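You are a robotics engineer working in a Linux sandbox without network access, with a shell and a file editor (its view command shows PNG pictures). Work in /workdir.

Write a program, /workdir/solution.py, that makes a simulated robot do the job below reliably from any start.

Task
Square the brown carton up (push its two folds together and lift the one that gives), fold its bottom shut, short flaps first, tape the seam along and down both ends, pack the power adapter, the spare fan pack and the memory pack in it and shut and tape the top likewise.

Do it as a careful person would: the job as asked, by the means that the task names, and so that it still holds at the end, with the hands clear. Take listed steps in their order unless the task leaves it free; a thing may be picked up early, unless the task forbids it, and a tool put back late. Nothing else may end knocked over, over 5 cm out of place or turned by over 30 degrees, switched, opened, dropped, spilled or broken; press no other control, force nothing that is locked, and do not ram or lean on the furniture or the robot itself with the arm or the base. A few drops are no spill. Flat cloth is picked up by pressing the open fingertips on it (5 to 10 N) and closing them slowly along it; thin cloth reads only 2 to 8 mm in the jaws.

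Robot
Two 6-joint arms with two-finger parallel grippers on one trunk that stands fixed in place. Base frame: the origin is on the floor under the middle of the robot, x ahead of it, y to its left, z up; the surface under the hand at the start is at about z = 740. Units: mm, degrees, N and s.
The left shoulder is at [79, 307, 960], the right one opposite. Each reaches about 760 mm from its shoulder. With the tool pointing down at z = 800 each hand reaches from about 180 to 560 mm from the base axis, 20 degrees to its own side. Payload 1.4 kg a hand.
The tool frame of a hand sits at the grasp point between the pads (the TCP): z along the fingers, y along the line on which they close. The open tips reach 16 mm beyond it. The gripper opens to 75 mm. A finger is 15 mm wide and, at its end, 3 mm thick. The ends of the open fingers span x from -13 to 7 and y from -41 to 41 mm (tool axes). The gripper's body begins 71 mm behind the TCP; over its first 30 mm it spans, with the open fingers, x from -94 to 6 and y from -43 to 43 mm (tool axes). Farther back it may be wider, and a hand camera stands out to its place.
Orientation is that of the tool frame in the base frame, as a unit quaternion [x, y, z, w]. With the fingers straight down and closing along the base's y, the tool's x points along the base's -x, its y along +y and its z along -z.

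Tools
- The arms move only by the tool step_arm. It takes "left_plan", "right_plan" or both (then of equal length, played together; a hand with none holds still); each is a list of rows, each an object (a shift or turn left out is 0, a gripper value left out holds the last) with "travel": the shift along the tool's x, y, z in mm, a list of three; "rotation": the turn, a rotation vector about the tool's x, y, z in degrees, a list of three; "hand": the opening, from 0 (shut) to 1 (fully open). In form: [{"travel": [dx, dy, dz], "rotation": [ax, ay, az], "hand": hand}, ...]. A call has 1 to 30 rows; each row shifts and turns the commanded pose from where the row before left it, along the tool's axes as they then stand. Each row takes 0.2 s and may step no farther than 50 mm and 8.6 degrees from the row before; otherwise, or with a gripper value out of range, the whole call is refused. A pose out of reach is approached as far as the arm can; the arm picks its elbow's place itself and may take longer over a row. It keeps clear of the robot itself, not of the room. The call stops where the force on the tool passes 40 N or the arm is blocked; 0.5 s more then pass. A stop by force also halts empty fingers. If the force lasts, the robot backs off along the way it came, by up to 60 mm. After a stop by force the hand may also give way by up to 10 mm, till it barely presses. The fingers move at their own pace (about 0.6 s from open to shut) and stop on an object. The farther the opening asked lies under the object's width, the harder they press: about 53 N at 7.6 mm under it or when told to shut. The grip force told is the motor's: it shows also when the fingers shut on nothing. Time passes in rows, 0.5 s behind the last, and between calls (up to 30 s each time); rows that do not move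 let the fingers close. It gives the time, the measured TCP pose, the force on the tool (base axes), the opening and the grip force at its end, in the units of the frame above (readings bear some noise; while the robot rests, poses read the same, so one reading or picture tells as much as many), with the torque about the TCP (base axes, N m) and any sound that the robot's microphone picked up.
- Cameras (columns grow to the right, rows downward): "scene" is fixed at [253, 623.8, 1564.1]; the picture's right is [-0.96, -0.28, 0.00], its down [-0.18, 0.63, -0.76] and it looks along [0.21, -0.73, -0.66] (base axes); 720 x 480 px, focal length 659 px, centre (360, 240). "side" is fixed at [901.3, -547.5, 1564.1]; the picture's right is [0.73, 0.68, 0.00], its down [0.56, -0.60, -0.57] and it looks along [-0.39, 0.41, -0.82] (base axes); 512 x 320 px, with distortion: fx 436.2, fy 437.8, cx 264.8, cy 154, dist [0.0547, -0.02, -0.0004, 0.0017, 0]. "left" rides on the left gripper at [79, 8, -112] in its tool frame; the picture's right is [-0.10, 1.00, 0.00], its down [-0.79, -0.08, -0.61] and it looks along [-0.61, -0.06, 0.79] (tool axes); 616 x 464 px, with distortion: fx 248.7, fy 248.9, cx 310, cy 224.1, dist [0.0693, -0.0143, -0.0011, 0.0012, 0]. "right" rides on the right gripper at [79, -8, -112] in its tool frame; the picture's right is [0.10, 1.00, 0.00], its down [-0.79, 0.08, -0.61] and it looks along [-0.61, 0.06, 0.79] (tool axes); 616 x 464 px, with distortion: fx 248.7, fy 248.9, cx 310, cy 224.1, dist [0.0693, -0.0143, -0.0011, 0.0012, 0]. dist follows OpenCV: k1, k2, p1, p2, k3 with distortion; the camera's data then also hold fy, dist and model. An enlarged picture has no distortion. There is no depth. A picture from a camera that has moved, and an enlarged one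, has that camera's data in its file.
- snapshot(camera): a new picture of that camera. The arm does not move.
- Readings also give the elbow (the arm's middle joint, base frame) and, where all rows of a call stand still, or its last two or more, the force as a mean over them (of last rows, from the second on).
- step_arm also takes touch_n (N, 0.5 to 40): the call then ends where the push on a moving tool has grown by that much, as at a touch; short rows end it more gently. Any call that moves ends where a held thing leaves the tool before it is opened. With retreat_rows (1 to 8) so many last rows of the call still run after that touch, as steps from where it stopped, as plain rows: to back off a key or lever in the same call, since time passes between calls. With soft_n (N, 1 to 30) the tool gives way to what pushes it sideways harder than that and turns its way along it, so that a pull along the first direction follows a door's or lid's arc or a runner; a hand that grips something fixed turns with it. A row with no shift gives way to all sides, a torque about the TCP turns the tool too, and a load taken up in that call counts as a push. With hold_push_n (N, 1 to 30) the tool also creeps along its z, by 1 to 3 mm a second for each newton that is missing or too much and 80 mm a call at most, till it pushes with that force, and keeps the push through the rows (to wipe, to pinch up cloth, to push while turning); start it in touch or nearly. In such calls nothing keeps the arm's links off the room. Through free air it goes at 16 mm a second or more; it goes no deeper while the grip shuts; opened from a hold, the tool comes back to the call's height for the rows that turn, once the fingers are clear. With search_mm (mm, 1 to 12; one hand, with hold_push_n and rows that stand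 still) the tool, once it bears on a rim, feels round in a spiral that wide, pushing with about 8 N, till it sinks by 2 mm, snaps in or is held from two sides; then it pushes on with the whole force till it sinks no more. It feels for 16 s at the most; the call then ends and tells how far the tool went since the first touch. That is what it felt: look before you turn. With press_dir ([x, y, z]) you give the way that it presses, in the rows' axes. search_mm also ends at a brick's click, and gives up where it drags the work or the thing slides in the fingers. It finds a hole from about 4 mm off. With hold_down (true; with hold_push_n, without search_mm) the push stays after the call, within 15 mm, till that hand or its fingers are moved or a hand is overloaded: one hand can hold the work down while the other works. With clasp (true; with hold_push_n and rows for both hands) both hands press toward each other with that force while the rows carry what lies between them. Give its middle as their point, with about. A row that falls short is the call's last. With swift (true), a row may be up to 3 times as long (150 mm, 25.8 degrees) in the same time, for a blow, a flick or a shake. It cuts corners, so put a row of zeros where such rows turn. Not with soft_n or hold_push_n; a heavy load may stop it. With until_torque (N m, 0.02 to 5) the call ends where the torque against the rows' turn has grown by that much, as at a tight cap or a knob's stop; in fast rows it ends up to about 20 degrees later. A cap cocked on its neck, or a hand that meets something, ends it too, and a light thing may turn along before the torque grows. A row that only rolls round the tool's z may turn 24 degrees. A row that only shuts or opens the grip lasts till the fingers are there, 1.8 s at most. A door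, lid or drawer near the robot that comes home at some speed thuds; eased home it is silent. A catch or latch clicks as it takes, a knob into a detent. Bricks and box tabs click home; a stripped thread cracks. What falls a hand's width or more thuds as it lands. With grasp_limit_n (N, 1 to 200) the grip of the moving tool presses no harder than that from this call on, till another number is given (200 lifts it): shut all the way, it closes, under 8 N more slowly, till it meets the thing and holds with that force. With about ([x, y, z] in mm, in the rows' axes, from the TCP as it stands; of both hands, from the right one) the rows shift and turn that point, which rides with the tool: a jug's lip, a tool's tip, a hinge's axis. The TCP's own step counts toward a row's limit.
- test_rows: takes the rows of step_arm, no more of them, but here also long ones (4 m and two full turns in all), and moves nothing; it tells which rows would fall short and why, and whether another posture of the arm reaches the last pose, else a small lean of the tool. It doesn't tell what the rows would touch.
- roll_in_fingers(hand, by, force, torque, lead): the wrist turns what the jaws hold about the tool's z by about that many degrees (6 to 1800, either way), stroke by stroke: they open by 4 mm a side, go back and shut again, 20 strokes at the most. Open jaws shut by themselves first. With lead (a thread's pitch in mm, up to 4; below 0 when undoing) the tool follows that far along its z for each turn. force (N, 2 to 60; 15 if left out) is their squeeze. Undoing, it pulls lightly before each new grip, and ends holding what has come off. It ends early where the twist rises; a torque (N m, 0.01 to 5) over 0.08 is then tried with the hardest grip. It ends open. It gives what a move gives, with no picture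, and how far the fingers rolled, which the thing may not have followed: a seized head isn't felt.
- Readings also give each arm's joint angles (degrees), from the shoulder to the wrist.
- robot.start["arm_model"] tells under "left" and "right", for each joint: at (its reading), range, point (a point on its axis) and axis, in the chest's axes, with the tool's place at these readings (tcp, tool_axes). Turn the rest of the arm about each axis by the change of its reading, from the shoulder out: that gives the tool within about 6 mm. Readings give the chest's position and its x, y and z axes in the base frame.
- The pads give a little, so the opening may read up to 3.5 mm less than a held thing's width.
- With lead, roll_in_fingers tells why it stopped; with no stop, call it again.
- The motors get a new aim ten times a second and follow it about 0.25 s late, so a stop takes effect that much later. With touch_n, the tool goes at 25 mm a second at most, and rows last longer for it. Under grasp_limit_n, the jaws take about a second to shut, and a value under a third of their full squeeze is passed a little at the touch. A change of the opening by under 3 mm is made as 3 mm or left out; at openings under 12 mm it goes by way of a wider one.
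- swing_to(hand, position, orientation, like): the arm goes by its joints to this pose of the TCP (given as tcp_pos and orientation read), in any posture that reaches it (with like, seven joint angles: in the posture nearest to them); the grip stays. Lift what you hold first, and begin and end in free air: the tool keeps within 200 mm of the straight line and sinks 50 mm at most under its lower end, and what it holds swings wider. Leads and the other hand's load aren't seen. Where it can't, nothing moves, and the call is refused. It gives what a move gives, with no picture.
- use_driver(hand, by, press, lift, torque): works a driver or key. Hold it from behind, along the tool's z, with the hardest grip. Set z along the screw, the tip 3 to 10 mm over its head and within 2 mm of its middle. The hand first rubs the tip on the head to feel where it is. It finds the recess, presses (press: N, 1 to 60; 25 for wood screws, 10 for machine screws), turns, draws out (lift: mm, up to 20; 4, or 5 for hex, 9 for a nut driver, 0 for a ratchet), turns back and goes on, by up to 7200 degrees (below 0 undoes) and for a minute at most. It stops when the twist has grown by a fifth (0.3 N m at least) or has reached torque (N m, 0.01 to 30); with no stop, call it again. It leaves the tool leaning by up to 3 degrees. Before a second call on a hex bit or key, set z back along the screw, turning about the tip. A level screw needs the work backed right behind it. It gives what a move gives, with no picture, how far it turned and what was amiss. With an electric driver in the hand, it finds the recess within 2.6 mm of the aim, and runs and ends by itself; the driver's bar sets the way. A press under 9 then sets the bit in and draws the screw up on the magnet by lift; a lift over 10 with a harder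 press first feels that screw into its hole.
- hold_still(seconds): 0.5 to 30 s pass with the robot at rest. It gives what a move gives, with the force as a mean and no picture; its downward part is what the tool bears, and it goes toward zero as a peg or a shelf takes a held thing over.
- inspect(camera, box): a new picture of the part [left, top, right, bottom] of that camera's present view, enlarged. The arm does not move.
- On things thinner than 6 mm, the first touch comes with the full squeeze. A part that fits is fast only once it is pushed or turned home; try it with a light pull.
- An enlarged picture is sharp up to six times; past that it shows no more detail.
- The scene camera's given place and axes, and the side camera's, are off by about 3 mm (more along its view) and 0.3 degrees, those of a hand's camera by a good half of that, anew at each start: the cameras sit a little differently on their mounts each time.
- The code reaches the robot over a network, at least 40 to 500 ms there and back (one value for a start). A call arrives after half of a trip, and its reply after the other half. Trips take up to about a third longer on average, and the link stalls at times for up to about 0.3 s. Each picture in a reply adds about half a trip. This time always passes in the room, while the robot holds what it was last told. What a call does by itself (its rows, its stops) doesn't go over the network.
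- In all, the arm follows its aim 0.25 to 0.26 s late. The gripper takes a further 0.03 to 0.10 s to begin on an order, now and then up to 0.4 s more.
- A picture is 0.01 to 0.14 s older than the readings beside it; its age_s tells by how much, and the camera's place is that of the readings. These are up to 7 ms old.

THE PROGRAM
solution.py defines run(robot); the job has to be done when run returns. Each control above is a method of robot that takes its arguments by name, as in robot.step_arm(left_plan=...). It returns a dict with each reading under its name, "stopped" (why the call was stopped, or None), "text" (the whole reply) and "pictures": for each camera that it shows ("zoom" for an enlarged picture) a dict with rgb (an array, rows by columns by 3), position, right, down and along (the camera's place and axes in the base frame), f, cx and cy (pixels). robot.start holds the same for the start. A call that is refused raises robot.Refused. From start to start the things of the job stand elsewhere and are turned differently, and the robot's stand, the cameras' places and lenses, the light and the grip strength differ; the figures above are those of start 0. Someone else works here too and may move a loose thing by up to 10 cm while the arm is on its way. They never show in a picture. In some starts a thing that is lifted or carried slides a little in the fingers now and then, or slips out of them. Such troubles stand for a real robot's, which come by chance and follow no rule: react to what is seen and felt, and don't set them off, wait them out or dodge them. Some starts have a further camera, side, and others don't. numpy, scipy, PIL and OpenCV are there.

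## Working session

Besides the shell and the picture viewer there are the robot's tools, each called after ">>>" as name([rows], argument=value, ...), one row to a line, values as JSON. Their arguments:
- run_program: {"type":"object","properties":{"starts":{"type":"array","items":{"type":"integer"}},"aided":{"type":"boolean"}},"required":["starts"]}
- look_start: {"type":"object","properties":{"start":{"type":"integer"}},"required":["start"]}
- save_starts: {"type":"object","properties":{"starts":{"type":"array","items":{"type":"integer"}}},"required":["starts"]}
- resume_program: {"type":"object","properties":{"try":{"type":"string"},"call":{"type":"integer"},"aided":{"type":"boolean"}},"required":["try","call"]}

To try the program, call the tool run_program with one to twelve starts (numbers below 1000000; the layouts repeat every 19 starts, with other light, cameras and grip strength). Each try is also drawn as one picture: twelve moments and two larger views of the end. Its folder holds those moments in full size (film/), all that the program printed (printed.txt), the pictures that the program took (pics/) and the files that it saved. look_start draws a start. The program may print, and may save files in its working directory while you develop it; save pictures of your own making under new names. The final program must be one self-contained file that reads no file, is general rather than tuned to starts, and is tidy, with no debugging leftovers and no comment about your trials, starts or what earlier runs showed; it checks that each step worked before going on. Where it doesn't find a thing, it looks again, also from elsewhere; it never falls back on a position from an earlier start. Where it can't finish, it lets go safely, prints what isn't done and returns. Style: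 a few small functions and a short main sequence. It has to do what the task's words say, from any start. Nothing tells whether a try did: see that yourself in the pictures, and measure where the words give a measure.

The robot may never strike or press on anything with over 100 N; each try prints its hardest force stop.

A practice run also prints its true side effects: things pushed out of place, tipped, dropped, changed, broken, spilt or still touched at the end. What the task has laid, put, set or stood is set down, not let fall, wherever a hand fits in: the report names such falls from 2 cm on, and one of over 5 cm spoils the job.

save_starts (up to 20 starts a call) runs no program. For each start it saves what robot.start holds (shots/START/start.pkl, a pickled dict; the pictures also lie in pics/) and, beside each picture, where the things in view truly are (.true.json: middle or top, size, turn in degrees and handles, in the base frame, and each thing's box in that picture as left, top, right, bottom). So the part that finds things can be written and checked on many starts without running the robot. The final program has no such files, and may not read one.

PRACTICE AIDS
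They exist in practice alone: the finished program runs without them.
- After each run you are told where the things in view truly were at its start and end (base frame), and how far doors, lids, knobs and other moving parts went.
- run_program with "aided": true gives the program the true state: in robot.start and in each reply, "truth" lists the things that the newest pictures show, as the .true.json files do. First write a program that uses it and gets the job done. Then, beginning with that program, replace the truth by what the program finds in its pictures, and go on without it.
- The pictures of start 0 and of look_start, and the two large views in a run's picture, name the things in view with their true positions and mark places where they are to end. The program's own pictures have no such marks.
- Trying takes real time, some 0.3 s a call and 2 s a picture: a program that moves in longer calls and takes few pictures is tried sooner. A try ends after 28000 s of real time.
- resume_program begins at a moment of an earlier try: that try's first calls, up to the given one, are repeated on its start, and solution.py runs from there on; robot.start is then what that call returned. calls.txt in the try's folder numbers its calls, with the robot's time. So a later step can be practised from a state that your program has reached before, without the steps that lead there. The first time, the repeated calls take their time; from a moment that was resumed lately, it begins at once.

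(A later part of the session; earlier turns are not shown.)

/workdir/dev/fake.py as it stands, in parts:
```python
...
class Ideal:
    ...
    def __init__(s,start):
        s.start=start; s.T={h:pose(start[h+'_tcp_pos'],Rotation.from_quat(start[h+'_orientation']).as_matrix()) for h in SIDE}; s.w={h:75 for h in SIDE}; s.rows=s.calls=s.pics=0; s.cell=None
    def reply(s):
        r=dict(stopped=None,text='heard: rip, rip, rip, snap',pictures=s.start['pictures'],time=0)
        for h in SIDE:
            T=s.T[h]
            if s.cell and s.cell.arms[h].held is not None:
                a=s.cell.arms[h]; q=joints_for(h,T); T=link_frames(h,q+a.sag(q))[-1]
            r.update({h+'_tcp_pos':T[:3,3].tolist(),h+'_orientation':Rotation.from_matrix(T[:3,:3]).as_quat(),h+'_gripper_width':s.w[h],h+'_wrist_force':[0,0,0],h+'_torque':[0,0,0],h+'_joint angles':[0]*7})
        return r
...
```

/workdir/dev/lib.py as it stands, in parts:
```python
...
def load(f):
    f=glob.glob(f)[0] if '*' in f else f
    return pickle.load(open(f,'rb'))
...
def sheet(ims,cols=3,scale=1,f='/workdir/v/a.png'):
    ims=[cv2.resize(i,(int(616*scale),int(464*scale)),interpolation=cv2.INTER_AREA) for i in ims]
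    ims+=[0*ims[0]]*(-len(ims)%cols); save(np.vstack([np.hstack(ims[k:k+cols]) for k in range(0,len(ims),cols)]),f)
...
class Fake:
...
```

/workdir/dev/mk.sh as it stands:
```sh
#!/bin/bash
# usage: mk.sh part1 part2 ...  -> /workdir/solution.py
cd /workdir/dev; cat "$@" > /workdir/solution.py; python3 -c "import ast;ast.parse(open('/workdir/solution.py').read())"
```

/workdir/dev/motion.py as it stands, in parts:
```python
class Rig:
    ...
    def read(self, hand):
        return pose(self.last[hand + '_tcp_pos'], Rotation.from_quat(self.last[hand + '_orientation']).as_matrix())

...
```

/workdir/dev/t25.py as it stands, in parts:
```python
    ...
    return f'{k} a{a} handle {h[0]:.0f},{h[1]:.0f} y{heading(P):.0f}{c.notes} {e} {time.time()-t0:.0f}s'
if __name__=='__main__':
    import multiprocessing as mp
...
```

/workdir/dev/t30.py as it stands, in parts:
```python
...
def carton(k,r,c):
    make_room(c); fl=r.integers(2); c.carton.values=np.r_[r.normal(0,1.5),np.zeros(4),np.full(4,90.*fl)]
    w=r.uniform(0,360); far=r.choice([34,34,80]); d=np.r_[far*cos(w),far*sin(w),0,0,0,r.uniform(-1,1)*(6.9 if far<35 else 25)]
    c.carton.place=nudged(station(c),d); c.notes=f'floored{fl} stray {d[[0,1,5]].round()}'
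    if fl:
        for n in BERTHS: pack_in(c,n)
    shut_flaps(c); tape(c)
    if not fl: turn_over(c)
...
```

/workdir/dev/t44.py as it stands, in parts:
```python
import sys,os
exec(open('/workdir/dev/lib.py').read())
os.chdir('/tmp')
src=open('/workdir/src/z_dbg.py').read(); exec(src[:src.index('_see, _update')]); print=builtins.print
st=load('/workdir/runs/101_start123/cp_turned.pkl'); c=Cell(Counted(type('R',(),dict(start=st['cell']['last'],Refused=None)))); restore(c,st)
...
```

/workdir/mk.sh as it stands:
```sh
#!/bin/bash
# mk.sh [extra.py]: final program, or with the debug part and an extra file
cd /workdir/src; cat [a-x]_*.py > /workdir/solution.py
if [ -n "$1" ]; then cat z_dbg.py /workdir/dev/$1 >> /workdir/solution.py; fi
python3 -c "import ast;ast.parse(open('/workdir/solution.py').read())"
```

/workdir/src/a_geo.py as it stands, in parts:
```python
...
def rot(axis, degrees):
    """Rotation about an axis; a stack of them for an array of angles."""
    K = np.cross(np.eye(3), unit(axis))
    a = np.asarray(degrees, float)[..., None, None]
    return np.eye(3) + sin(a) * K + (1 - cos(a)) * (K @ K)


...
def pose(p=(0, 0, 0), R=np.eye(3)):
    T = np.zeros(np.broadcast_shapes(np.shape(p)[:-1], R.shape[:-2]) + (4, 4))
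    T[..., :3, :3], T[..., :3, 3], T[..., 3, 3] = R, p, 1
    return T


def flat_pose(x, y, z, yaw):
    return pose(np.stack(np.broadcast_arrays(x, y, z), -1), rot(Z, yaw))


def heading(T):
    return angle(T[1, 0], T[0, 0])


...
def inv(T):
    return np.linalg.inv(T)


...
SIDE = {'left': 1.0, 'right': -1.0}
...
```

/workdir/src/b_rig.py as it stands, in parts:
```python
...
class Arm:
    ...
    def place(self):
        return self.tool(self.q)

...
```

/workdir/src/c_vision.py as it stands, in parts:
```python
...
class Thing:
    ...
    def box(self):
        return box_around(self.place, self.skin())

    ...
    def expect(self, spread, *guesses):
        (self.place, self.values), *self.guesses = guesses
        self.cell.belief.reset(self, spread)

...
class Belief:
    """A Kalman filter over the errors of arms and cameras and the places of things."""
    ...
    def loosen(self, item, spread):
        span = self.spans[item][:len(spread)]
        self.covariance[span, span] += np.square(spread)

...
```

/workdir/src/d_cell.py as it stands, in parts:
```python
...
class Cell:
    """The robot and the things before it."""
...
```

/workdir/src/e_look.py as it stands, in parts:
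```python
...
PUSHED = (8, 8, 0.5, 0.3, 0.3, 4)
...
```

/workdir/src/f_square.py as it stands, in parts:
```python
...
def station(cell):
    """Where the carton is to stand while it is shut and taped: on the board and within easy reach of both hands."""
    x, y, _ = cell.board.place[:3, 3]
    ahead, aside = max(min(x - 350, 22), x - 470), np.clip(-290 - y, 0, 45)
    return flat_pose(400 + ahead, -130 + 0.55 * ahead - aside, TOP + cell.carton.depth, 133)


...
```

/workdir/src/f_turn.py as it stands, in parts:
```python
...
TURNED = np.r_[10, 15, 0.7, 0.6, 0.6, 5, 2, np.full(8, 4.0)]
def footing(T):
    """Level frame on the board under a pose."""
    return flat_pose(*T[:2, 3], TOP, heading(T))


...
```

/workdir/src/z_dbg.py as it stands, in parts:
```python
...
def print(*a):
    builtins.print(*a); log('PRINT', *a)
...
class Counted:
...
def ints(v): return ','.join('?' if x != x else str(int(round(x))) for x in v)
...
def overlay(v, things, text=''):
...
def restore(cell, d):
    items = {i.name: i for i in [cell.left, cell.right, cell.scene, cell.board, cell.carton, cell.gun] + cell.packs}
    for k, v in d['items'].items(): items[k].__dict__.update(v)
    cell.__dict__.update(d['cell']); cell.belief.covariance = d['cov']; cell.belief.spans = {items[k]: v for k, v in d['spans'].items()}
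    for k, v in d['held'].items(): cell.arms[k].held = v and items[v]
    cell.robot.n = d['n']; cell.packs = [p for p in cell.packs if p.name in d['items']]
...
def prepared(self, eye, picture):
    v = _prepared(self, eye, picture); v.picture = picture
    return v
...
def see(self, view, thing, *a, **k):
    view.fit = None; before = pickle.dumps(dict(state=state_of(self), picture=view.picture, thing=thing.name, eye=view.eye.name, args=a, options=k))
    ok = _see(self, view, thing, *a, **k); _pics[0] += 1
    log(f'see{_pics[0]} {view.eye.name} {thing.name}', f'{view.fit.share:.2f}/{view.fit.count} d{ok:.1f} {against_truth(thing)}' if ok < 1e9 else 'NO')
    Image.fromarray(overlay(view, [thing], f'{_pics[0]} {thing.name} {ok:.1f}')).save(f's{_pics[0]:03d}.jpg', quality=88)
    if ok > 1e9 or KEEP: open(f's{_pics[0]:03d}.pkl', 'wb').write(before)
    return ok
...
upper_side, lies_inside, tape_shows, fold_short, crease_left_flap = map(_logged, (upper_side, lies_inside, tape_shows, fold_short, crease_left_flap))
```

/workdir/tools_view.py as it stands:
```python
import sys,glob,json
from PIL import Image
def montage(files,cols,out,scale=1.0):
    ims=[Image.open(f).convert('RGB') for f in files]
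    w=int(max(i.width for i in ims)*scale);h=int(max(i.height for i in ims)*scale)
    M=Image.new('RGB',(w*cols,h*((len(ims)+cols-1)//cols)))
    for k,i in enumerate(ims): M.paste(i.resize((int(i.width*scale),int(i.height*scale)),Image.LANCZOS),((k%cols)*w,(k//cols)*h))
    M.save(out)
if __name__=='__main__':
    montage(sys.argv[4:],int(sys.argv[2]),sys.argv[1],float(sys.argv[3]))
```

View /workdir/v/a.png

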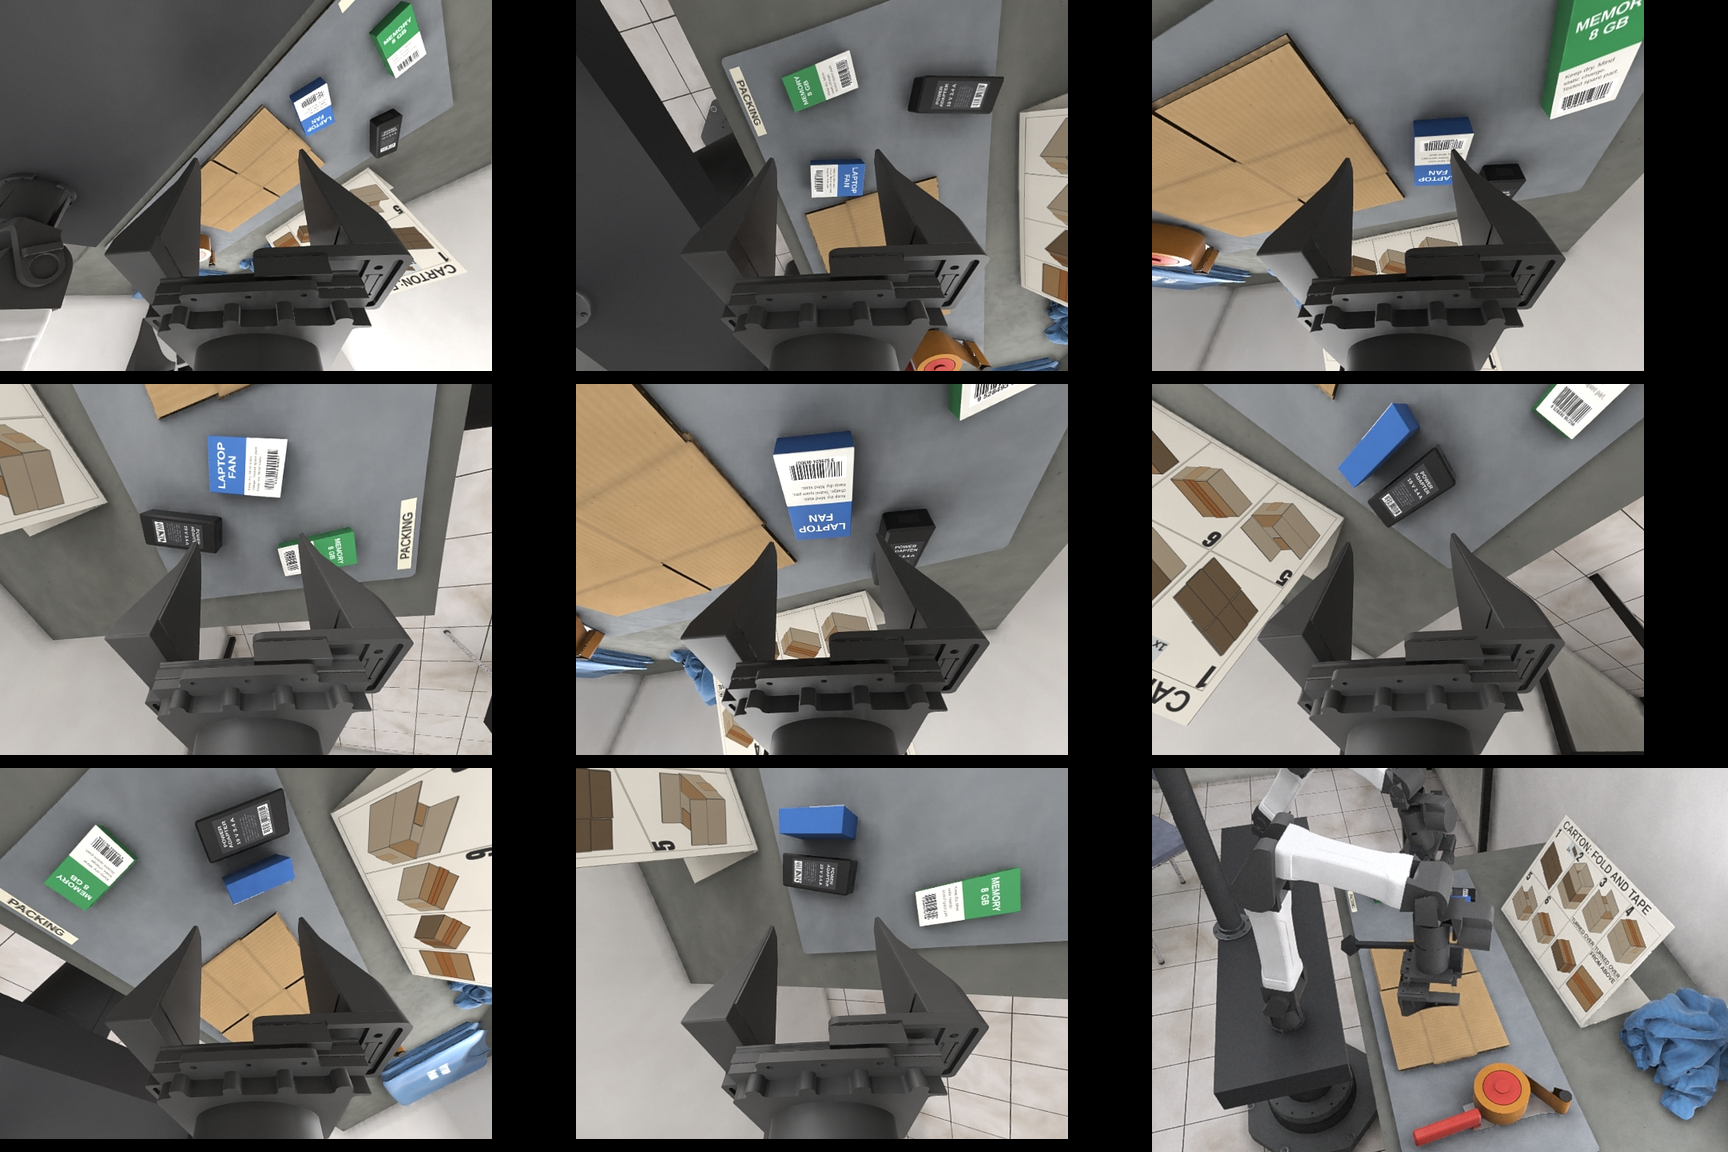

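```bash
cd /workdir && d=runs/107_start154/pics; ls $d/*.png | tail -42 | xargs -n1 basename | tr '\n' ' '; sed -n 40,151p src/z_dbg.py; cat dev/x2.py
```

```text
235_right.png 287_left.png 290_right.png 294_left.png 298_left.png 301_scene.png 302_left.png 303_right.png 310_left.png 313_left.png 314_scene.png 316_left.png 318_scene.png 319_left.png 335_left.png 337_left.png 340_scene.png 341_left.png 357_left.png 359_left.png 362_scene.png 363_left.png 379_left.png 381_left.png 384_scene.png 385_left.png 401_left.png 403_left.png 406_scene.png 407_left.png 422_left.png 424_left.png 426_scene.png 427_left.png 442_left.png 444_left.png 446_scene.png 447_left.png 461_right.png 463_scene.png 464_right.png 475_right.png     return C, np.array([90 - w] + fl)
def against_truth(thing):
    cell = thing.cell
    if thing.place is None: return 'unknown'
    if thing is cell.carton:
        t = carton_truth(cell)
        if t is None: return f'at {thing.place[:3, 3]} {thing.values.round()}'
        return f'err {ints(nudge_between(t[0], thing.place)[[0, 1, 2, 5]])} T {ints(t[1][:5])} E {ints(thing.values[:5])}'
    t = truth(cell).get(NAMES[thing.name])
    if t is None: return f'at {thing.place[:3, 3]} y{heading(thing.place):.0f}'
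    extra = f" tilt {np.degrees(np.arccos(thing.place[2, 2])):.0f}/{t.get('tilt', 0)} h {ints(apply(thing.place, (-93.5, -18, 0.5)) - t['handles'][0])} g{len(thing.guesses)}" if thing is cell.gun and thing.fallen else ''
    return f"err {ints(thing.place[:3, 3] - t['centre'])} {(heading(thing.place) - t['yaw'] + 45) % 90 - 45:.1f}" + extra
_pics = [0]
def overlay(v, things, text=''):
    im = (v.rgb * (0.6 + 0.4 * v.inside[..., None])).astype(np.uint8).copy()
    for t in things:
        if t.place is None: continue
        parts = [apply(inv(v.place) @ t.place, p) for p in t.parts()]
        e, s, n = outline(v, parts, t.outlined, 5)
        for p in outline_pixels(v, parts, e, s): cv2.circle(im, (int(round(p[0])), int(round(p[1]))), 1, (255, 0, 255), -1)
    cv2.putText(im, text, (5, im.shape[0] - 8), 0, 0.7, (255, 255, 0), 2)
    return im
def state_of(cell):
    items = {i.name: i for i in [cell.left, cell.right, cell.scene, cell.board, cell.carton, cell.gun] + cell.packs}
    plain = lambda o: {k: v for k, v in o.__dict__.items() if k not in ('cell', 'colours', 'held', 'shape', 'yaws', 'robot', 'arms', 'left', 'right', 'scene', 'board', 'carton', 'gun', 'packs', 'belief')}
    d = dict(items={k: plain(v) for k, v in items.items()}, cell=plain(cell), cov=cell.belief.covariance, spans={k.name: v for k, v in cell.belief.spans.items()},
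             held={a.name: a.held and a.held.name for a in cell.arms.values()}, n=cell.robot.n)
    d['cell']['last'] = {k: v for k, v in cell.last.items() if k != 'pictures'}
    return d
def restore(cell, d):
    items = {i.name: i for i in [cell.left, cell.right, cell.scene, cell.board, cell.carton, cell.gun] + cell.packs}
    for k, v in d['items'].items(): items[k].__dict__.update(v)
    cell.__dict__.update(d['cell']); cell.belief.covariance = d['cov']; cell.belief.spans = {items[k]: v for k, v in d['spans'].items()}
    for k, v in d['held'].items(): cell.arms[k].held = v and items[v]
    cell.robot.n = d['n']; cell.packs = [p for p in cell.packs if p.name in d['items']]
def checkpoint(cell, name):
    pickle.dump(state_of(cell), open(f'cp_{name}.pkl', 'wb')); log('CHECKPOINT', name, cell.robot.n, 't', cell.last['time'])
def begin(robot):
    cell = Cell(Counted(robot)); cell.stage = None
    if robot.start['time'] > 0:
        for f in sorted(glob.glob('/workdir/runs/*/cp_*.pkl'), reverse=True):
            d = pickle.load(open(f, 'rb')); l = d['cell']['last']
            if abs(l['time'] - robot.start['time']) < 3 and all(np.allclose(l[k], robot.start[k], atol=1.5) for k in ('left_tcp_pos', 'right_tcp_pos')):
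                restore(cell, d); cell.stage = f.split('cp_')[1][:-4]; log('RESUMED', f); break
        else: raise SystemExit('no checkpoint')
    return cell
def steps(cell, *pairs):
    names = [n for n, _ in pairs]
    try:
        for n, f in pairs[names.index(cell.stage) + 1 if cell.stage else 0:]:
            VERBOSE[0] = n != 'surveyed'; f(cell); checkpoint(cell, n)
    except Exception: log(''.join(l for l in traceback.format_exc().splitlines(True) if l.strip(' ~^\n')))
_see, _update, _prepared = Cell.see, Belief.update, Cell.prepared
def prepared(self, eye, picture):
    v = _prepared(self, eye, picture); v.picture = picture
    return v
def update(self, view, thing, fit):
    view.fit = fit; _update(self, view, thing, fit)
def see(self, view, thing, *a, **k):
    view.fit = None; before = pickle.dumps(dict(state=state_of(self), picture=view.picture, thing=thing.name, eye=view.eye.name, args=a, options=k))
    ok = _see(self, view, thing, *a, **k); _pics[0] += 1
    log(f'see{_pics[0]} {view.eye.name} {thing.name}', f'{view.fit.share:.2f}/{view.fit.count} d{ok:.1f} {against_truth(thing)}' if ok < 1e9 else 'NO')
    Image.fromarray(overlay(view, [thing], f'{_pics[0]} {thing.name} {ok:.1f}')).save(f's{_pics[0]:03d}.jpg', quality=88)
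    if ok > 1e9 or KEEP: open(f's{_pics[0]:03d}.pkl', 'wb').write(before)
    return ok
KEEP = True
Cell.see, Belief.update, Cell.prepared = see, update, prepared
def shot(cell, camera='scene', point=None, half=250):
    r = cell.robot.snapshot(camera=camera); p = r['pictures'][camera]
    if point is not None:
        v = View(cell.scene, p); u, w = v.project(np.array(point, float)); H, W = p['rgb'].shape[:2]
        a = min(half * p['f'] / np.linalg.norm(np.array(point) - p['position']), W / 2); b = a * H / W
        u, w = np.clip(u, a, W - a), np.clip(w, b, H - b)
        p = cell.robot.inspect(camera=camera, box=[int(u - a), int(w - b), int(u + a), int(w + b)])['pictures']['zoom']
    _pics[0] += 1; Image.fromarray(p['rgb']).save(f's{_pics[0]:03d}.jpg', quality=88); log(f'   shot{_pics[0]}')
VERBOSE = [False]
_play = Cell.play
def play(self, paths, widths, **options):
    try:
        return _play(self, paths, widths, **options)
    finally:
        watch(self, sys._getframe(1).f_code.co_name)
        if VERBOSE[0] and sys._getframe(1).f_code.co_name != 'go':
            t = carton_truth(self); C = t[0] if t else self.carton.place
            o = ''
            for a in paths:
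                p = apply(inv(C) @ a.place @ inv(a.hold), ROLLER) if a.held is self.gun else apply(inv(C), a.tip)
                o += f' {a.name[0]} {ints(p)} F{ints(C[:3, :3].T @ a.force)}' + (f' w{a.width:.0f}' if a.width > 1 else '')
            log(f'[{self.robot.n}]' + o, '|', '' if t is None else f'{ints(C[:3, 3])} y{heading(C):.0f} t{np.degrees(np.arccos(min(1, np.abs(C[2, :3]).max()))):.0f} ' + ints(t[1][:5]))
Cell.play = play
_was = {}
def watch(cell, how):
    for name, t in truth(cell).items():
        if name in NAMES.values() or name == 'brown carton':
            p, held = np.array(t['centre']), any(a.held and NAMES.get(a.held.name, 'brown carton') == name for a in cell.arms.values())
            if name in _was and not held and not _was[name][1] and np.linalg.norm(p - _was[name][0]) > 20 and (name != 'brown carton' or how == 'go' == _was[name][2] ):
                log('MOVED', name, ints(_was[name][0]), '->', ints(p), 'in', how, 'call', _was[name][3], cell.robot.n)
            _was[name] = p, held, how, cell.robot.n
    for a in cell.arms.values():
        if a.held: _was.pop(NAMES.get(a.held.name, 'brown carton'), None)
_check_hold = check_hold
def check_hold(arm):
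    h = arm.hold; r = _check_hold(arm); d = h @ inv(arm.hold); log('HOLD', arm.held.name, ints(d[:3, 3]), ints(rotvec(d[:3, :3]))); return r
_Trouble_init = Trouble.__init__
def _ti(self, *a):
    _Trouble_init(self, *a); log('TROUBLE', a[0][:110], '<', ' '.join(f.name for f in traceback.extract_stack()[::-1][1:9] if f.name not in ('play', 'move', 'attempt', 'run', '<lambda>'))[:90])
Trouble.__init__ = _ti
def _logged(f):
    def g(*a):
        r = f(*a); log('RESULT', f.__name__, r); return r
    return g
upper_side, lies_inside, tape_shows, fold_short, crease_left_flap = map(_logged, (upper_side, lies_inside, tape_shows, fold_short, crease_left_flap))

def doing(cell, step, *a):
    if not attempt(cell, step, *a): raise RuntimeError('gave up')
    log('STATE', against_truth(cell.carton))
LABELS = 'surveyed room standing shut taped turned pack1 pack2 packed shut2 taped2'.split()
def run(robot):
    steps(begin(robot), *[(n, lambda c, s=s: doing(c, *s[1:])) for n, s in zip(LABELS, STEPS)], ('home', lambda c: doing(c, return_gun)), ('end', withdraw))
```

View /workdir/runs/107_start154/film.png

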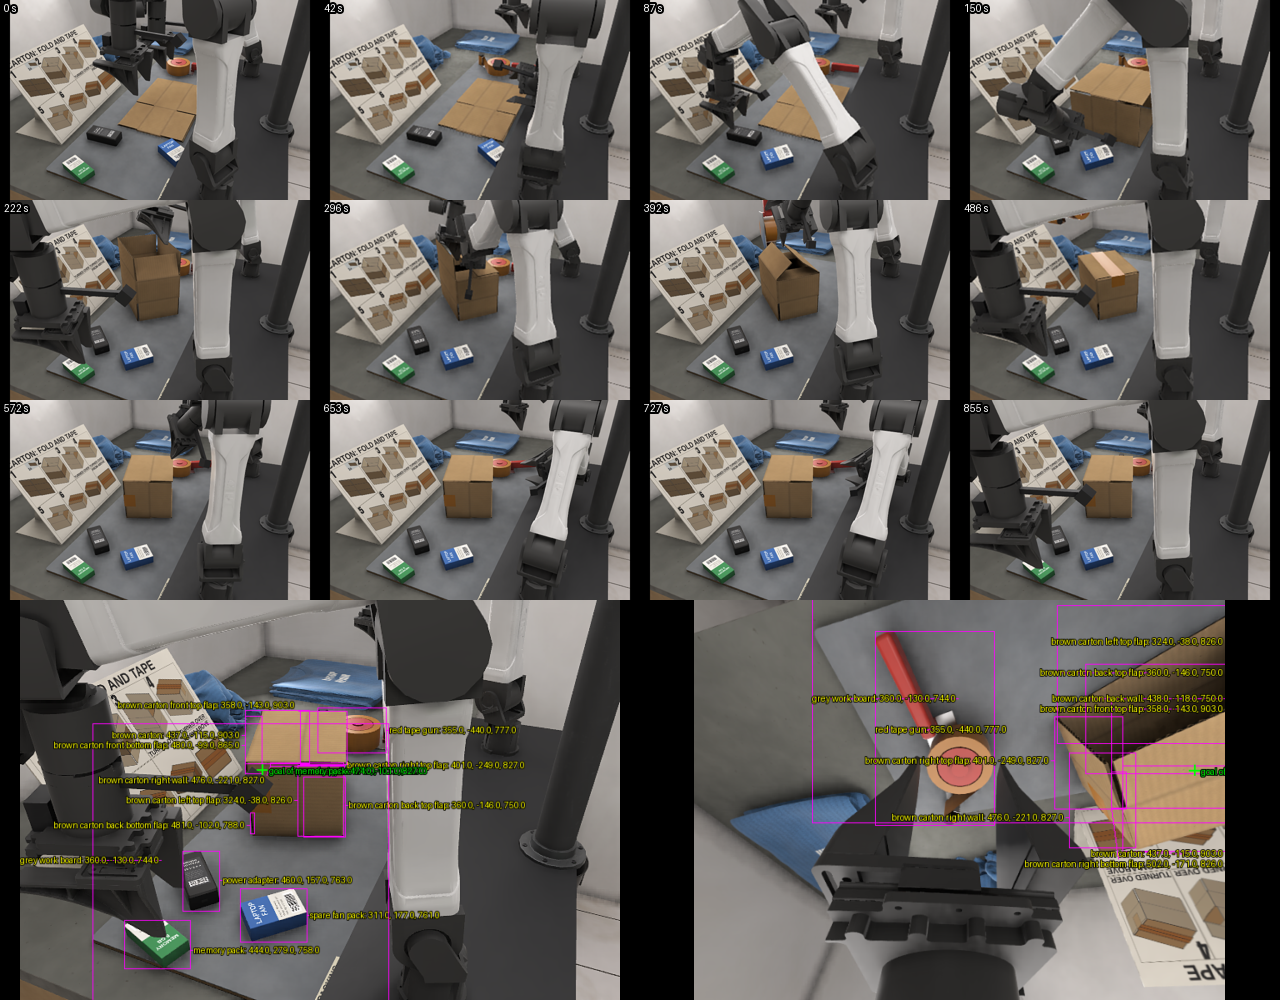

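```bash
cd /workdir && d=runs/107_start154/pics; python3 tools_view.py v/a.png 3 0.8 $d/310_left.png $d/313_left.png $d/316_left.png $d/319_left.png $d/341_left.png $d/340_scene.png; ./mk.sh x2.py
```

```text
(no output)
```

View /workdir/v/a.png

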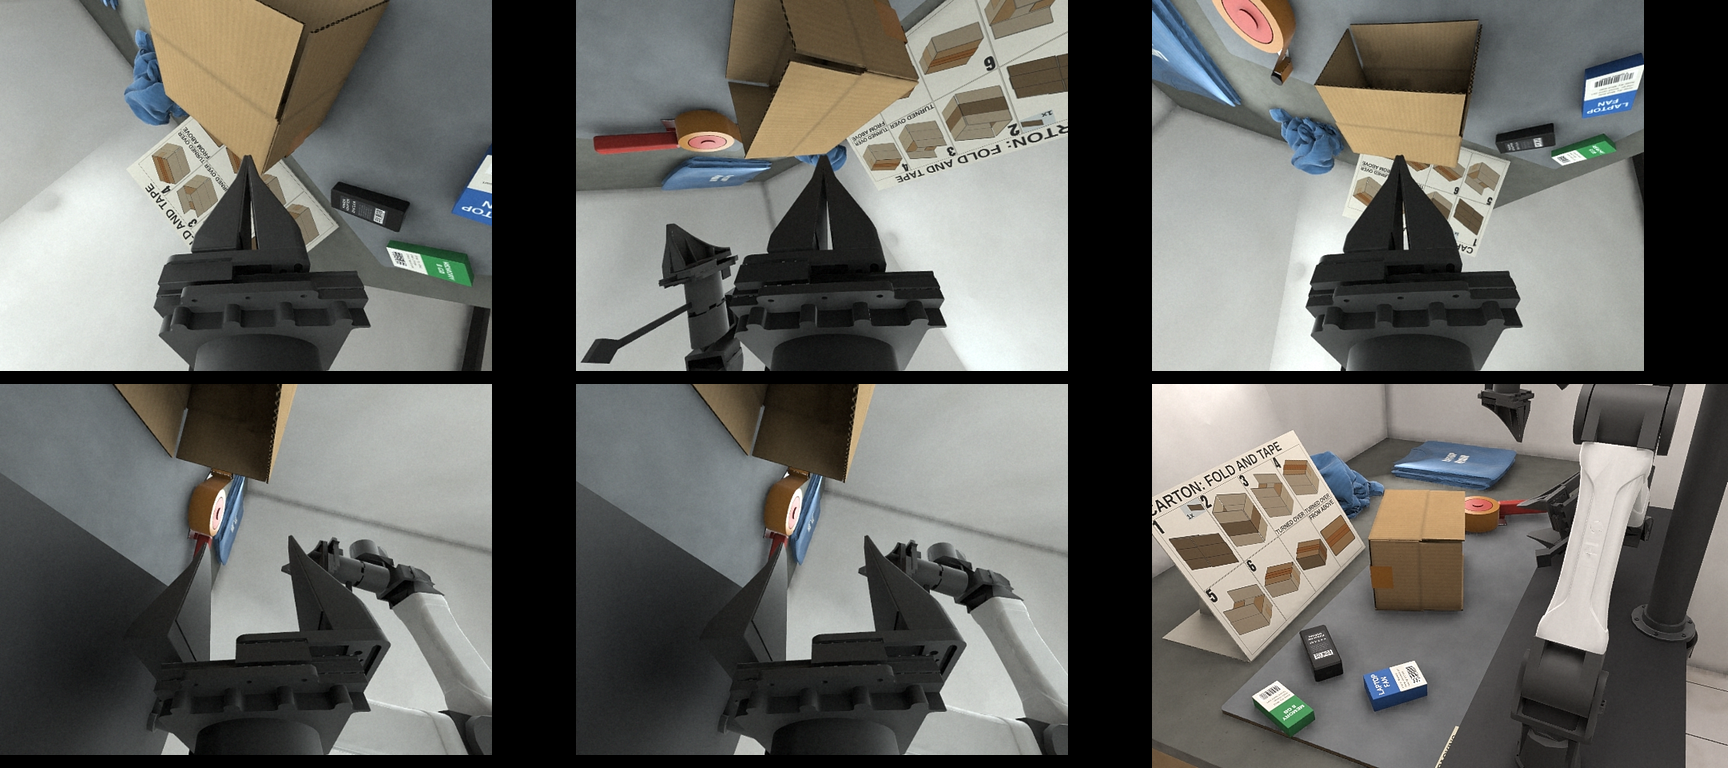

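>>> run_program(starts=[150,154], aided=true)

```text
start 150: the program ran to its end; ended at 1086 s after 493 calls; force stops 0; side effects: none; picture: runs/108_start150/film.png
truly, at the start (base frame, mm): brown carton middle [380.0, -155.0, 750.0], turned -90.0 degrees; power adapter middle [521.0, 80.0, 763.0], turned 72.0 degrees; brown carton inside top [340.0, -155.0, 826.0], turned -90.0 degrees; spare fan pack middle [333.0, 8.0, 761.0], turned -106.0 degrees; memory pack middle [347.0, 149.0, 758.0], turned 93.0 degrees; brown carton back bottom flap middle [296.0, -305.0, 759.0], turned to 0.0 degrees (shut 90.0, open 0.0); brown carton back wall middle [380.0, -305.0, 759.0], turned to 178.0 degrees (shut 90.0, open 0.0); brown carton front bottom flap middle [296.0, -155.0, 750.0], turned to 0.0 degrees (shut 90.0, open 0.0); brown carton left bottom flap middle [300.0, -120.0, 756.0], turned to 0.0 degrees (shut 90.0, open 0.0); brown carton right bottom flap middle [300.0, -340.0, 752.0], turned to -0.0 degrees (shut 90.0, open 0.0); grey work board middle [410.0, -230.0, 744.0], turned -90.0 degrees; brown carton left wall middle [380.0, -120.0, 756.0], turned to 2.0 degrees (shut 90.0, open 0.0); brown carton right wall middle [380.0, -340.0, 752.0], turned to 2.0 degrees (shut 90.0, open 0.0); brown carton back top flap middle [464.0, -305.0, 759.0], turned to 0.0 degrees (shut 90.0, open 0.0); brown carton front top flap middle [464.0, -155.0, 750.0], turned to 0.0 degrees (shut 90.0, open 0.0); brown carton left top flap middle [460.0, -120.0, 756.0], turned to 0.0 degrees (shut 90.0, open 0.0)
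truly, at the end (base frame, mm): brown carton middle [483.0, -68.0, 795.0], turned -48.0 degrees; power adapter middle [427.0, -184.0, 770.0], turned 44.0 degrees; brown carton inside top [426.0, -120.0, 756.0], turned -48.0 degrees; spare fan pack middle [494.0, -140.0, 768.0], turned -136.0 degrees; memory pack middle [485.0, -145.0, 791.0], turned 43.0 degrees; red tape gun middle [408.0, -542.0, 777.0], turned 6.0 degrees; brown carton back wall middle [372.0, -174.0, 795.0], turned to 91.4 degrees (shut 90.0, open 0.0); brown carton back top flap middle [400.0, -148.0, 841.0], turned to 90.2 degrees (shut 90.0, open 0.0); grey work board middle [411.0, -231.0, 744.0], turned -90.0 degrees; brown carton right top flap middle [476.0, -176.0, 837.0], turned to 89.9 degrees (shut 90.0, open 0.0); brown carton right wall middle [503.0, -204.0, 795.0], turned to 88.6 degrees (shut 90.0, open 0.0); brown carton back bottom flap middle [400.0, -148.0, 750.0], turned to 90.0 degrees (shut 90.0, open 0.0); brown carton front top flap middle [455.0, -94.0, 841.0], turned to 90.3 degrees (shut 90.0, open 0.0); brown carton left top flap middle [378.0, -66.0, 834.0], turned to 94.2 degrees (shut 90.0, open 0.0); brown carton left wall middle [352.0, -38.0, 795.0], turned to 88.6 degrees (shut 90.0, open 0.0); brown carton left bottom flap middle [378.0, -66.0, 754.0], turned to 91.2 degrees (shut 90.0, open 0.0)
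truly, parts that move: brown carton back bottom flap turns from 90 (shut) to 0 (open) degrees: 0 at the start, -13 to 90.3 on the way, 90 at the end; brown carton back wall turns from 90 (shut) to 0 (open) degrees: 178 at the start, 45 to 178 on the way, 91.4 at the end; brown carton front bottom flap turns from 90 (shut) to 0 (open) degrees: 0 at the start, -3.8 to 90.5 on the way, 90 at the end; brown carton left bottom flap turns from 90 (shut) to 0 (open) degrees: 0 at the start, 0 to 172 on the way, 91.2 at the end; brown carton right bottom flap turns from 90 (shut) to 0 (open) degrees: -0 at the start, -0 to 98.5 on the way, 89.7 at the end; brown carton left wall turns from 90 (shut) to 0 (open) degrees: 2 at the start, 2 to 135 on the way, 88.6 at the end; brown carton right wall turns from 90 (shut) to 0 (open) degrees: 2 at the start, 2 to 135 on the way, 88.6 at the end; brown carton back top flap turns from 90 (shut) to 0 (open) degrees: 0 at the start, 0 to 90.5 on the way, 90.2 at the end

start 154: the program ran to its end; ended at 1074 s after 507 calls; force stops 0; side effects: none; picture: runs/108_start154/film.png
truly, at the start (base frame, mm): brown carton middle [330.0, -55.0, 750.0], turned -90.0 degrees; power adapter middle [452.0, 132.0, 763.0], turned -87.0 degrees; brown carton inside top [290.0, -55.0, 826.0], turned -90.0 degrees; spare fan pack middle [217.0, 118.0, 761.0], turned -120.0 degrees; memory pack middle [444.0, 279.0, 758.0], turned 72.0 degrees; brown carton left wall middle [330.0, -20.0, 756.0], turned to 2.0 degrees (shut 90.0, open 0.0); grey work board middle [360.0, -130.0, 744.0], turned -90.0 degrees; brown carton front bottom flap middle [246.0, -55.0, 750.0], turned to 0.0 degrees (shut 90.0, open 0.0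); brown carton left bottom flap middle [250.0, -20.0, 756.0], turned to 0.0 degrees (shut 90.0, open 0.0); brown carton back wall middle [330.0, -205.0, 759.0], turned to 178.0 degrees (shut 90.0, open 0.0); brown carton front top flap middle [414.0, -55.0, 750.0], turned to 0.0 degrees (shut 90.0, open 0.0); brown carton left top flap middle [410.0, -20.0, 756.0], turned to 0.0 degrees (shut 90.0, open 0.0); brown carton back bottom flap middle [246.0, -205.0, 759.0], turned to 0.0 degrees (shut 90.0, open 0.0); brown carton back top flap middle [414.0, -205.0, 759.0], turned to 0.0 degrees (shut 90.0, open 0.0); carton leaflet middle [675.0, 0.0, 873.0], turned -87.0 degrees; red tape gun middle [356.0, -438.0, 777.0], turned 6.0 degrees
truly, at the end (base frame, mm): brown carton middle [467.0, -74.0, 795.0], turned -48.0 degrees; power adapter middle [410.0, -193.0, 770.0], turned -137.0 degrees; brown carton inside top [409.0, -125.0, 756.0], turned -48.0 degrees; spare fan pack middle [476.0, -149.0, 768.0], turned -139.0 degrees; memory pack middle [463.0, -152.0, 791.0], turned 42.0 degrees; red tape gun middle [355.0, -440.0, 777.0], turned 6.0 degrees; brown carton back wall middle [356.0, -181.0, 795.0], turned to 92.4 degrees (shut 90.0, open 0.0); brown carton back top flap middle [385.0, -156.0, 841.0], turned to 90.2 degrees (shut 90.0, open 0.0); brown carton right top flap middle [460.0, -184.0, 837.0], turned to 90.0 degrees (shut 90.0, open 0.0); brown carton right wall middle [486.0, -211.0, 795.0], turned to 87.6 degrees (shut 90.0, open 0.0); brown carton back bottom flap middle [385.0, -156.0, 750.0], turned to 90.0 degrees (shut 90.0, open 0.0); brown carton front top flap middle [438.0, -100.0, 841.0], turned to 90.3 degrees (shut 90.0, open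 0.0); brown carton left top flap middle [363.0, -72.0, 834.0], turned to 94.7 degrees (shut 90.0, open 0.0); grey work board middle [361.0, -131.0, 744.0], turned -90.0 degrees; brown carton left wall middle [337.0, -44.0, 795.0], turned to 87.6 degrees (shut 90.0, open 0.0); brown carton left bottom flap middle [364.0, -72.0, 754.0], turned to 90.1 degrees (shut 90.0, open 0.0)
truly, parts that move: brown carton left wall turns from 90 (shut) to 0 (open) degrees: 2 at the start, 2 to 135 on the way, 87.6 at the end; brown carton front bottom flap turns from 90 (shut) to 0 (open) degrees: 0 at the start, -5.3 to 90.4 on the way, 90 at the end; brown carton left bottom flap turns from 90 (shut) to 0 (open) degrees: 0 at the start, 0 to 172 on the way, 90.1 at the end; brown carton back wall turns from 90 (shut) to 0 (open) degrees: 178 at the start, 45 to 178 on the way, 92.4 at the end; brown carton front top flap turns from 90 (shut) to 0 (open) degrees: 0 at the start, -12.9 to 90.3 on the way, 90.3 at the end; brown carton left top flap turns from 90 (shut) to 0 (open) degrees: 0 at the start, 0 to 172 on the way, 94.7 at the end; brown carton back bottom flap turns from 90 (shut) to 0 (open) degrees: 0 at the start, -13.9 to 90.3 on the way, 90 at the end; brown carton back top flap turns from 90 (shut) to 0 (open) degrees: 0 at the start, -0.3 to 90.5 on the way, 90.2 at the end
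```

```bash
cd /workdir && cat dev/lib.py; cat runs/107_start154/pics/310_left.json; echo; ls runs/108_start154/cp_*; grep -n -A28 "CHECKPOINT taped " runs/108_start154/log.txt | cut -c1-200; grep -n "" runs/107_start154/calls.txt | sed -n 280,305p | tr '\n' ';'
```

```text
import glob
for _f in sorted(glob.glob('/workdir/src/[a-x]_*.py')): exec(compile(open(_f).read(),_f,'exec'))
import pickle,json,time
from PIL import Image
np.set_printoptions(precision=1, suppress=True, linewidth=220)
def load(f):
    f=glob.glob(f)[0] if '*' in f else f
    return pickle.load(open(f,'rb'))
def save(im,f='/workdir/v/a.png'): Image.fromarray(np.asarray(im).astype(np.uint8)).save(f)
def sheet(ims,cols=3,scale=1,f='/workdir/v/a.png'):
    ims=[cv2.resize(i,(int(616*scale),int(464*scale)),interpolation=cv2.INTER_AREA) for i in ims]
    ims+=[0*ims[0]]*(-len(ims)%cols); save(np.vstack([np.hstack(ims[k:k+cols]) for k in range(0,len(ims),cols)]),f)
def things(s):
    d={}
    for k in (s%19,s%19+19):
        for f in glob.glob(f'/workdir/shots/{k}/pics/*.true.json'):
            for t in json.load(open(f))['things']: d.setdefault(t['name'],t)
    return d
class Fake:
    def __init__(s,start): s.start=start
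def overlay(v,things,text=''):
    im=(v.rgb*(0.55+0.45*v.inside[...,None])).astype(np.uint8).copy()
    for t in things:
        if t.place is None: continue
        parts=[apply(inv(v.place)@t.place,p) for p in t.parts()]
        e,s,n=outline(v,parts,3)
        for p in outline_pixels(v,parts,e,s): im[int(round(p[1])),int(round(p[0]))]=(255,0,255)
    cv2.putText(im,text,(5,im.shape[0]-8),0,0.7,(255,255,0),2)
    return im
FLAT_R=np.array([[0,0,-1.],[1,0,0],[0,-1,0]])
{"position": [217.4, 13.6, 1047.5], "right": [-0.325, 0.659, -0.6784], "down": [0.3652, 0.749, 0.5527], "along": [0.8724, -0.068, -0.484], "f": 248.7, "cx": 310.0, "cy": 224.1, "fy": 248.9, "dist": [0.0693, -0.0143, -0.0011, 0.0012, 0], "model": "radial", "age_s": 0.019}
runs/108_start154/cp_end.pkl
runs/108_start154/cp_home.pkl
runs/108_start154/cp_pack1.pkl
runs/108_start154/cp_pack2.pkl
runs/108_start154/cp_packed.pkl
runs/108_start154/cp_room.pkl
runs/108_start154/cp_shut.pkl
runs/108_start154/cp_shut2.pkl
runs/108_start154/cp_standing.pkl
runs/108_start154/cp_surveyed.pkl
runs/108_start154/cp_taped.pkl
runs/108_start154/cp_taped2.pkl
runs/108_start154/cp_turned.pkl
222:CHECKPOINT taped 264 t 544.5
223-see74 left carton 0.85/103 d2.3 err 1,-2,0,0 T 2,94,90,90,90 E 2,90,90,90,88
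224-RESULT upper_side tape
225-see75 scene carton 0.90/94 d3.5 err 1,1,0,0 T 2,94,90,90,90 E 2,90,90,90,88
226-see76 left carton 0.87/39 d4.7 err 1,1,0,0 T 2,94,90,90,90 E 2,90,90,90,88
227-see77 right carton 0.99/147 d1.2 err 0,2,1,0 T 2,94,90,90,90 E 2,90,90,90,88
228-[273] l 117,47,-23 F8,0,1 r -111,51,-21 F-8,-1,0 | 439,-117,831 y110 t3 2,91,90,90,90
229-[274] l 149,108,-21 F0,-1,-1 r -146,109,-14 F0,0,-1 | 436,-117,826 y110 t0 2,91,90,90,90
230-see78 left carton NO
231-see79 left carton 0.80/105 d3.7 err 1,-2,0,-1 T 2,91,?,90,90 E -2,0,0,1,1
232-see80 scene carton 1.00/116 d3.1 err 1,-1,-1,0 T 2,91,?,90,90 E -2,0,0,1,1
233-see81 left carton 0.80/116 d2.0 err 1,1,-1,0 T 2,91,90,90,? E -2,0,2,1,2
234-RESULT upper_side wall
235-see82 scene carton 0.99/115 d3.2 err 1,1,-1,0 T 2,91,?,90,? E -2,0,1,1,1
236-see83 left carton 0.99/146 d3.0 err 0,1,0,0 T 2,91,?,90,? E -2,0,2,1,1
237-[287] l 1,77,-86 F2,0,0 w60 | 436,-117,826 y110 t0 2,91,90,90,?
238-[288] l 1,86,-92 F0,2,0 w3 | 435,-118,830 y111 t5 2,91,90,90,?
239-[289] l 1,86,-92 F0,1,1 w3 | 436,-118,831 y111 t6 2,91,90,90,?
240-[290] l 2,-79,93 F0,0,-1 w3 | 406,-119,840 y133 t3 -2,0,0,1,-2
241-see84 left carton 0.95/107 d5.3 err 0,1,7,0 T -2,0,0,1,-2 E -3,0,2,1,1
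242-HOLD carton 0,-1,-2 -2,-2,0
243-[292] l 2,-80,94 F-1,0,-1 w3 | 406,-121,812 y133 t1 -2,0,0,1,-2
244-[293] l 1,-80,94 F0,0,3 w3 | 406,-122,795 y133 t0 -2,0,0,1,-1
245-[294] l 1,-80,92 F0,0,0 w40 | 406,-122,795 y133 t0 -2,0,0,1,-1
246-[295] l 42,-78,157 F1,0,0 w40 | 406,-122,795 y133 t0 -2,0,0,1,-1
247-see85 left carton 0.83/115 d2.6 err 2,1,0,0 T -2,0,0,1,-1 E -2,0,1,1,-1
248-RESULT upper_side mouth
249-STATE err 2,1,0,0 T -2,0,0,1,-1 E -2,0,1,1,-1
250-CHECKPOINT turned 297 t 616.9
280:280 583.1 s step_arm;281:281 584.5 s step_arm;282:282 585.9 s step_arm;283:283 587.7 s step_arm;284:284 589.4 s step_arm;285:285 591.2 s step_arm;286:286 593.2 s step_arm;287:287 599.9 s step_arm;288:288 600.9 s step_arm;289:289 601.7 s swing_to;290:290 603.1 s step_arm;291:291 603.9 s swing_to;292:292 604.9 s step_arm;293:293 605.7 s swing_to;294:294 609.7 s step_arm;295:295 609.8 s snapshot;296:296 611.1 s step_arm;297:297 611.1 s snapshot;298:298 616.8 s step_arm;299:299 616.9 s snapshot;300:300 617.1 s snapshot;301:301 619.3 s step_arm;302:302 620.7 s step_arm;303:303 622.0 s step_arm;304:304 623.8 s step_arm;305:305 625.6 s step_arm;
```

```bash
cd /workdir && cat > dev/t45.py <<'E'
"""t45.py: redo the looks of a clean try, with the state of a logged try of the same start"""
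import sys,os
exec(open('/workdir/dev/lib.py').read())
os.chdir('/tmp'); _ov=overlay
src=open('/workdir/src/z_dbg.py').read(); exec(src[:src.index('_see, _update')]); print=builtins.print
def cell_from(f):
    st=load(f); c=Cell(Counted(type('R',(),dict(start=st['cell']['last'],Refused=None)))); restore(c,st); return c
def pic(f):
    p=json.load(open(f+'.json')); p['rgb']=np.array(Image.open(f+'.png').convert('RGB')); return p
def cam_of(p): return pose(p['position'],Rotation.from_matrix(np.column_stack([p['right'],p['down'],p['along']])).as_matrix())
def mounts(run):
    st=load(f'/workdir/shots/0/start.pkl'); c=Cell(Fake(st))
    return {n:inv(c.arms[n].reading)@cam_of(st['pictures'][n]) for n in SIDE}
M=mounts(0)
def view_of(c,f,width=0):
    p=pic(f); n=f.split('_')[-1]
    if n in SIDE:
        T=cam_of(p)@inv(M[n]); c.last={**c.last,n+'_tcp_pos':T[:3,3],n+'_orientation':Rotation.from_matrix(T[:3,:3]).as_quat(),n+'_gripper_width':width}
    return c.prepared(c.arms.get(n,c.scene),p)
F=Belief.fit
def look(c,f,t,*a,width=0):
    v=view_of(c,f,width); fits=[]
    def fit(self,view,thing,place,values):
        r=F(self,view,thing,place,values); fits.append((r,place)); return r
    Belief.fit=fit; r=c.see(v,t,*a); Belief.fit=F
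    print(f[-9:],[(round(a.share,2),a.count) for a,_ in fits],round(r,1),ints(t.place[:3,3]),round(heading(t.place)),ints(t.values),'g',len(t.guesses))
    return overlay(v,[t],f[-9:])
if __name__=='__main__':
    c=cell_from('/workdir/runs/108_start154/cp_taped.pkl'); d='/workdir/runs/107_start154/pics/'; carton=c.carton
    ims=[look(c,d+'298_left',carton,carton.place,280)]
    goal=footing(station(c))@flat_pose(-5,-10,0,-22)
    carton.expect(TURNED,(goal@pose((0,-18,78.5),rot(X,-90)),np.r_[-carton.values[0],carton.values[[5,6,8,7,1,2,4,3]]]),(carton.place,carton.values))
    c.belief.loosen(carton,(0,0,5,4,4)); c.belief.loosen(carton,PUSHED)
    near=carton.place
    for f,r in (('310_left',280),('313_left',280),('314_scene',450),('316_left',280)):
        ims.append(look(c,d+f,carton,carton.place,r))
    v=view_of(c,d+'316_left'); print(upper_side(v,footing(carton.box()[0])))
    ims.append(look(c,d+'318_scene',carton))
    sheet(ims,3,0.9)
E
python3 dev/t45.py
```

```text
/298_left [(np.float64(0.86), 114)] 2.1 419,-131,869 135 2,90,90,90,88,-1,-1,1,2 g 0
/310_left [(np.float64(0.88), 122), (np.float64(0.88), 122), (np.float64(0.86), 120), (np.float64(0.86), 121), (np.float64(0.88), 120), (np.float64(0.9), 123), (np.float64(0.88), 120), (np.float64(0.91), 124), (np.float64(0.85), 118), (np.float64(0.86), 120), (np.float64(0.84), 118), (np.float64(0.83), 115)] 5.9 438,-116,827 110 -2,0,-1,2,1,90,90,88,90 g 0
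/313_left [(np.float64(0.88), 122)] 3.0 439,-117,827 110 -1,-1,0,1,1,90,90,88,90 g 0
314_scene [(np.float64(0.98), 115)] 2.3 439,-116,826 110 -1,0,0,0,1,90,90,88,91 g 0
/316_left [(np.float64(0.92), 157)] 1.8 439,-116,826 110 -1,0,1,1,1,90,90,88,91 g 0
wall
318_scene [(np.float64(0.98), 116)] 2.0 439,-116,826 110 -1,0,1,1,1,90,90,88,91 g 0
```

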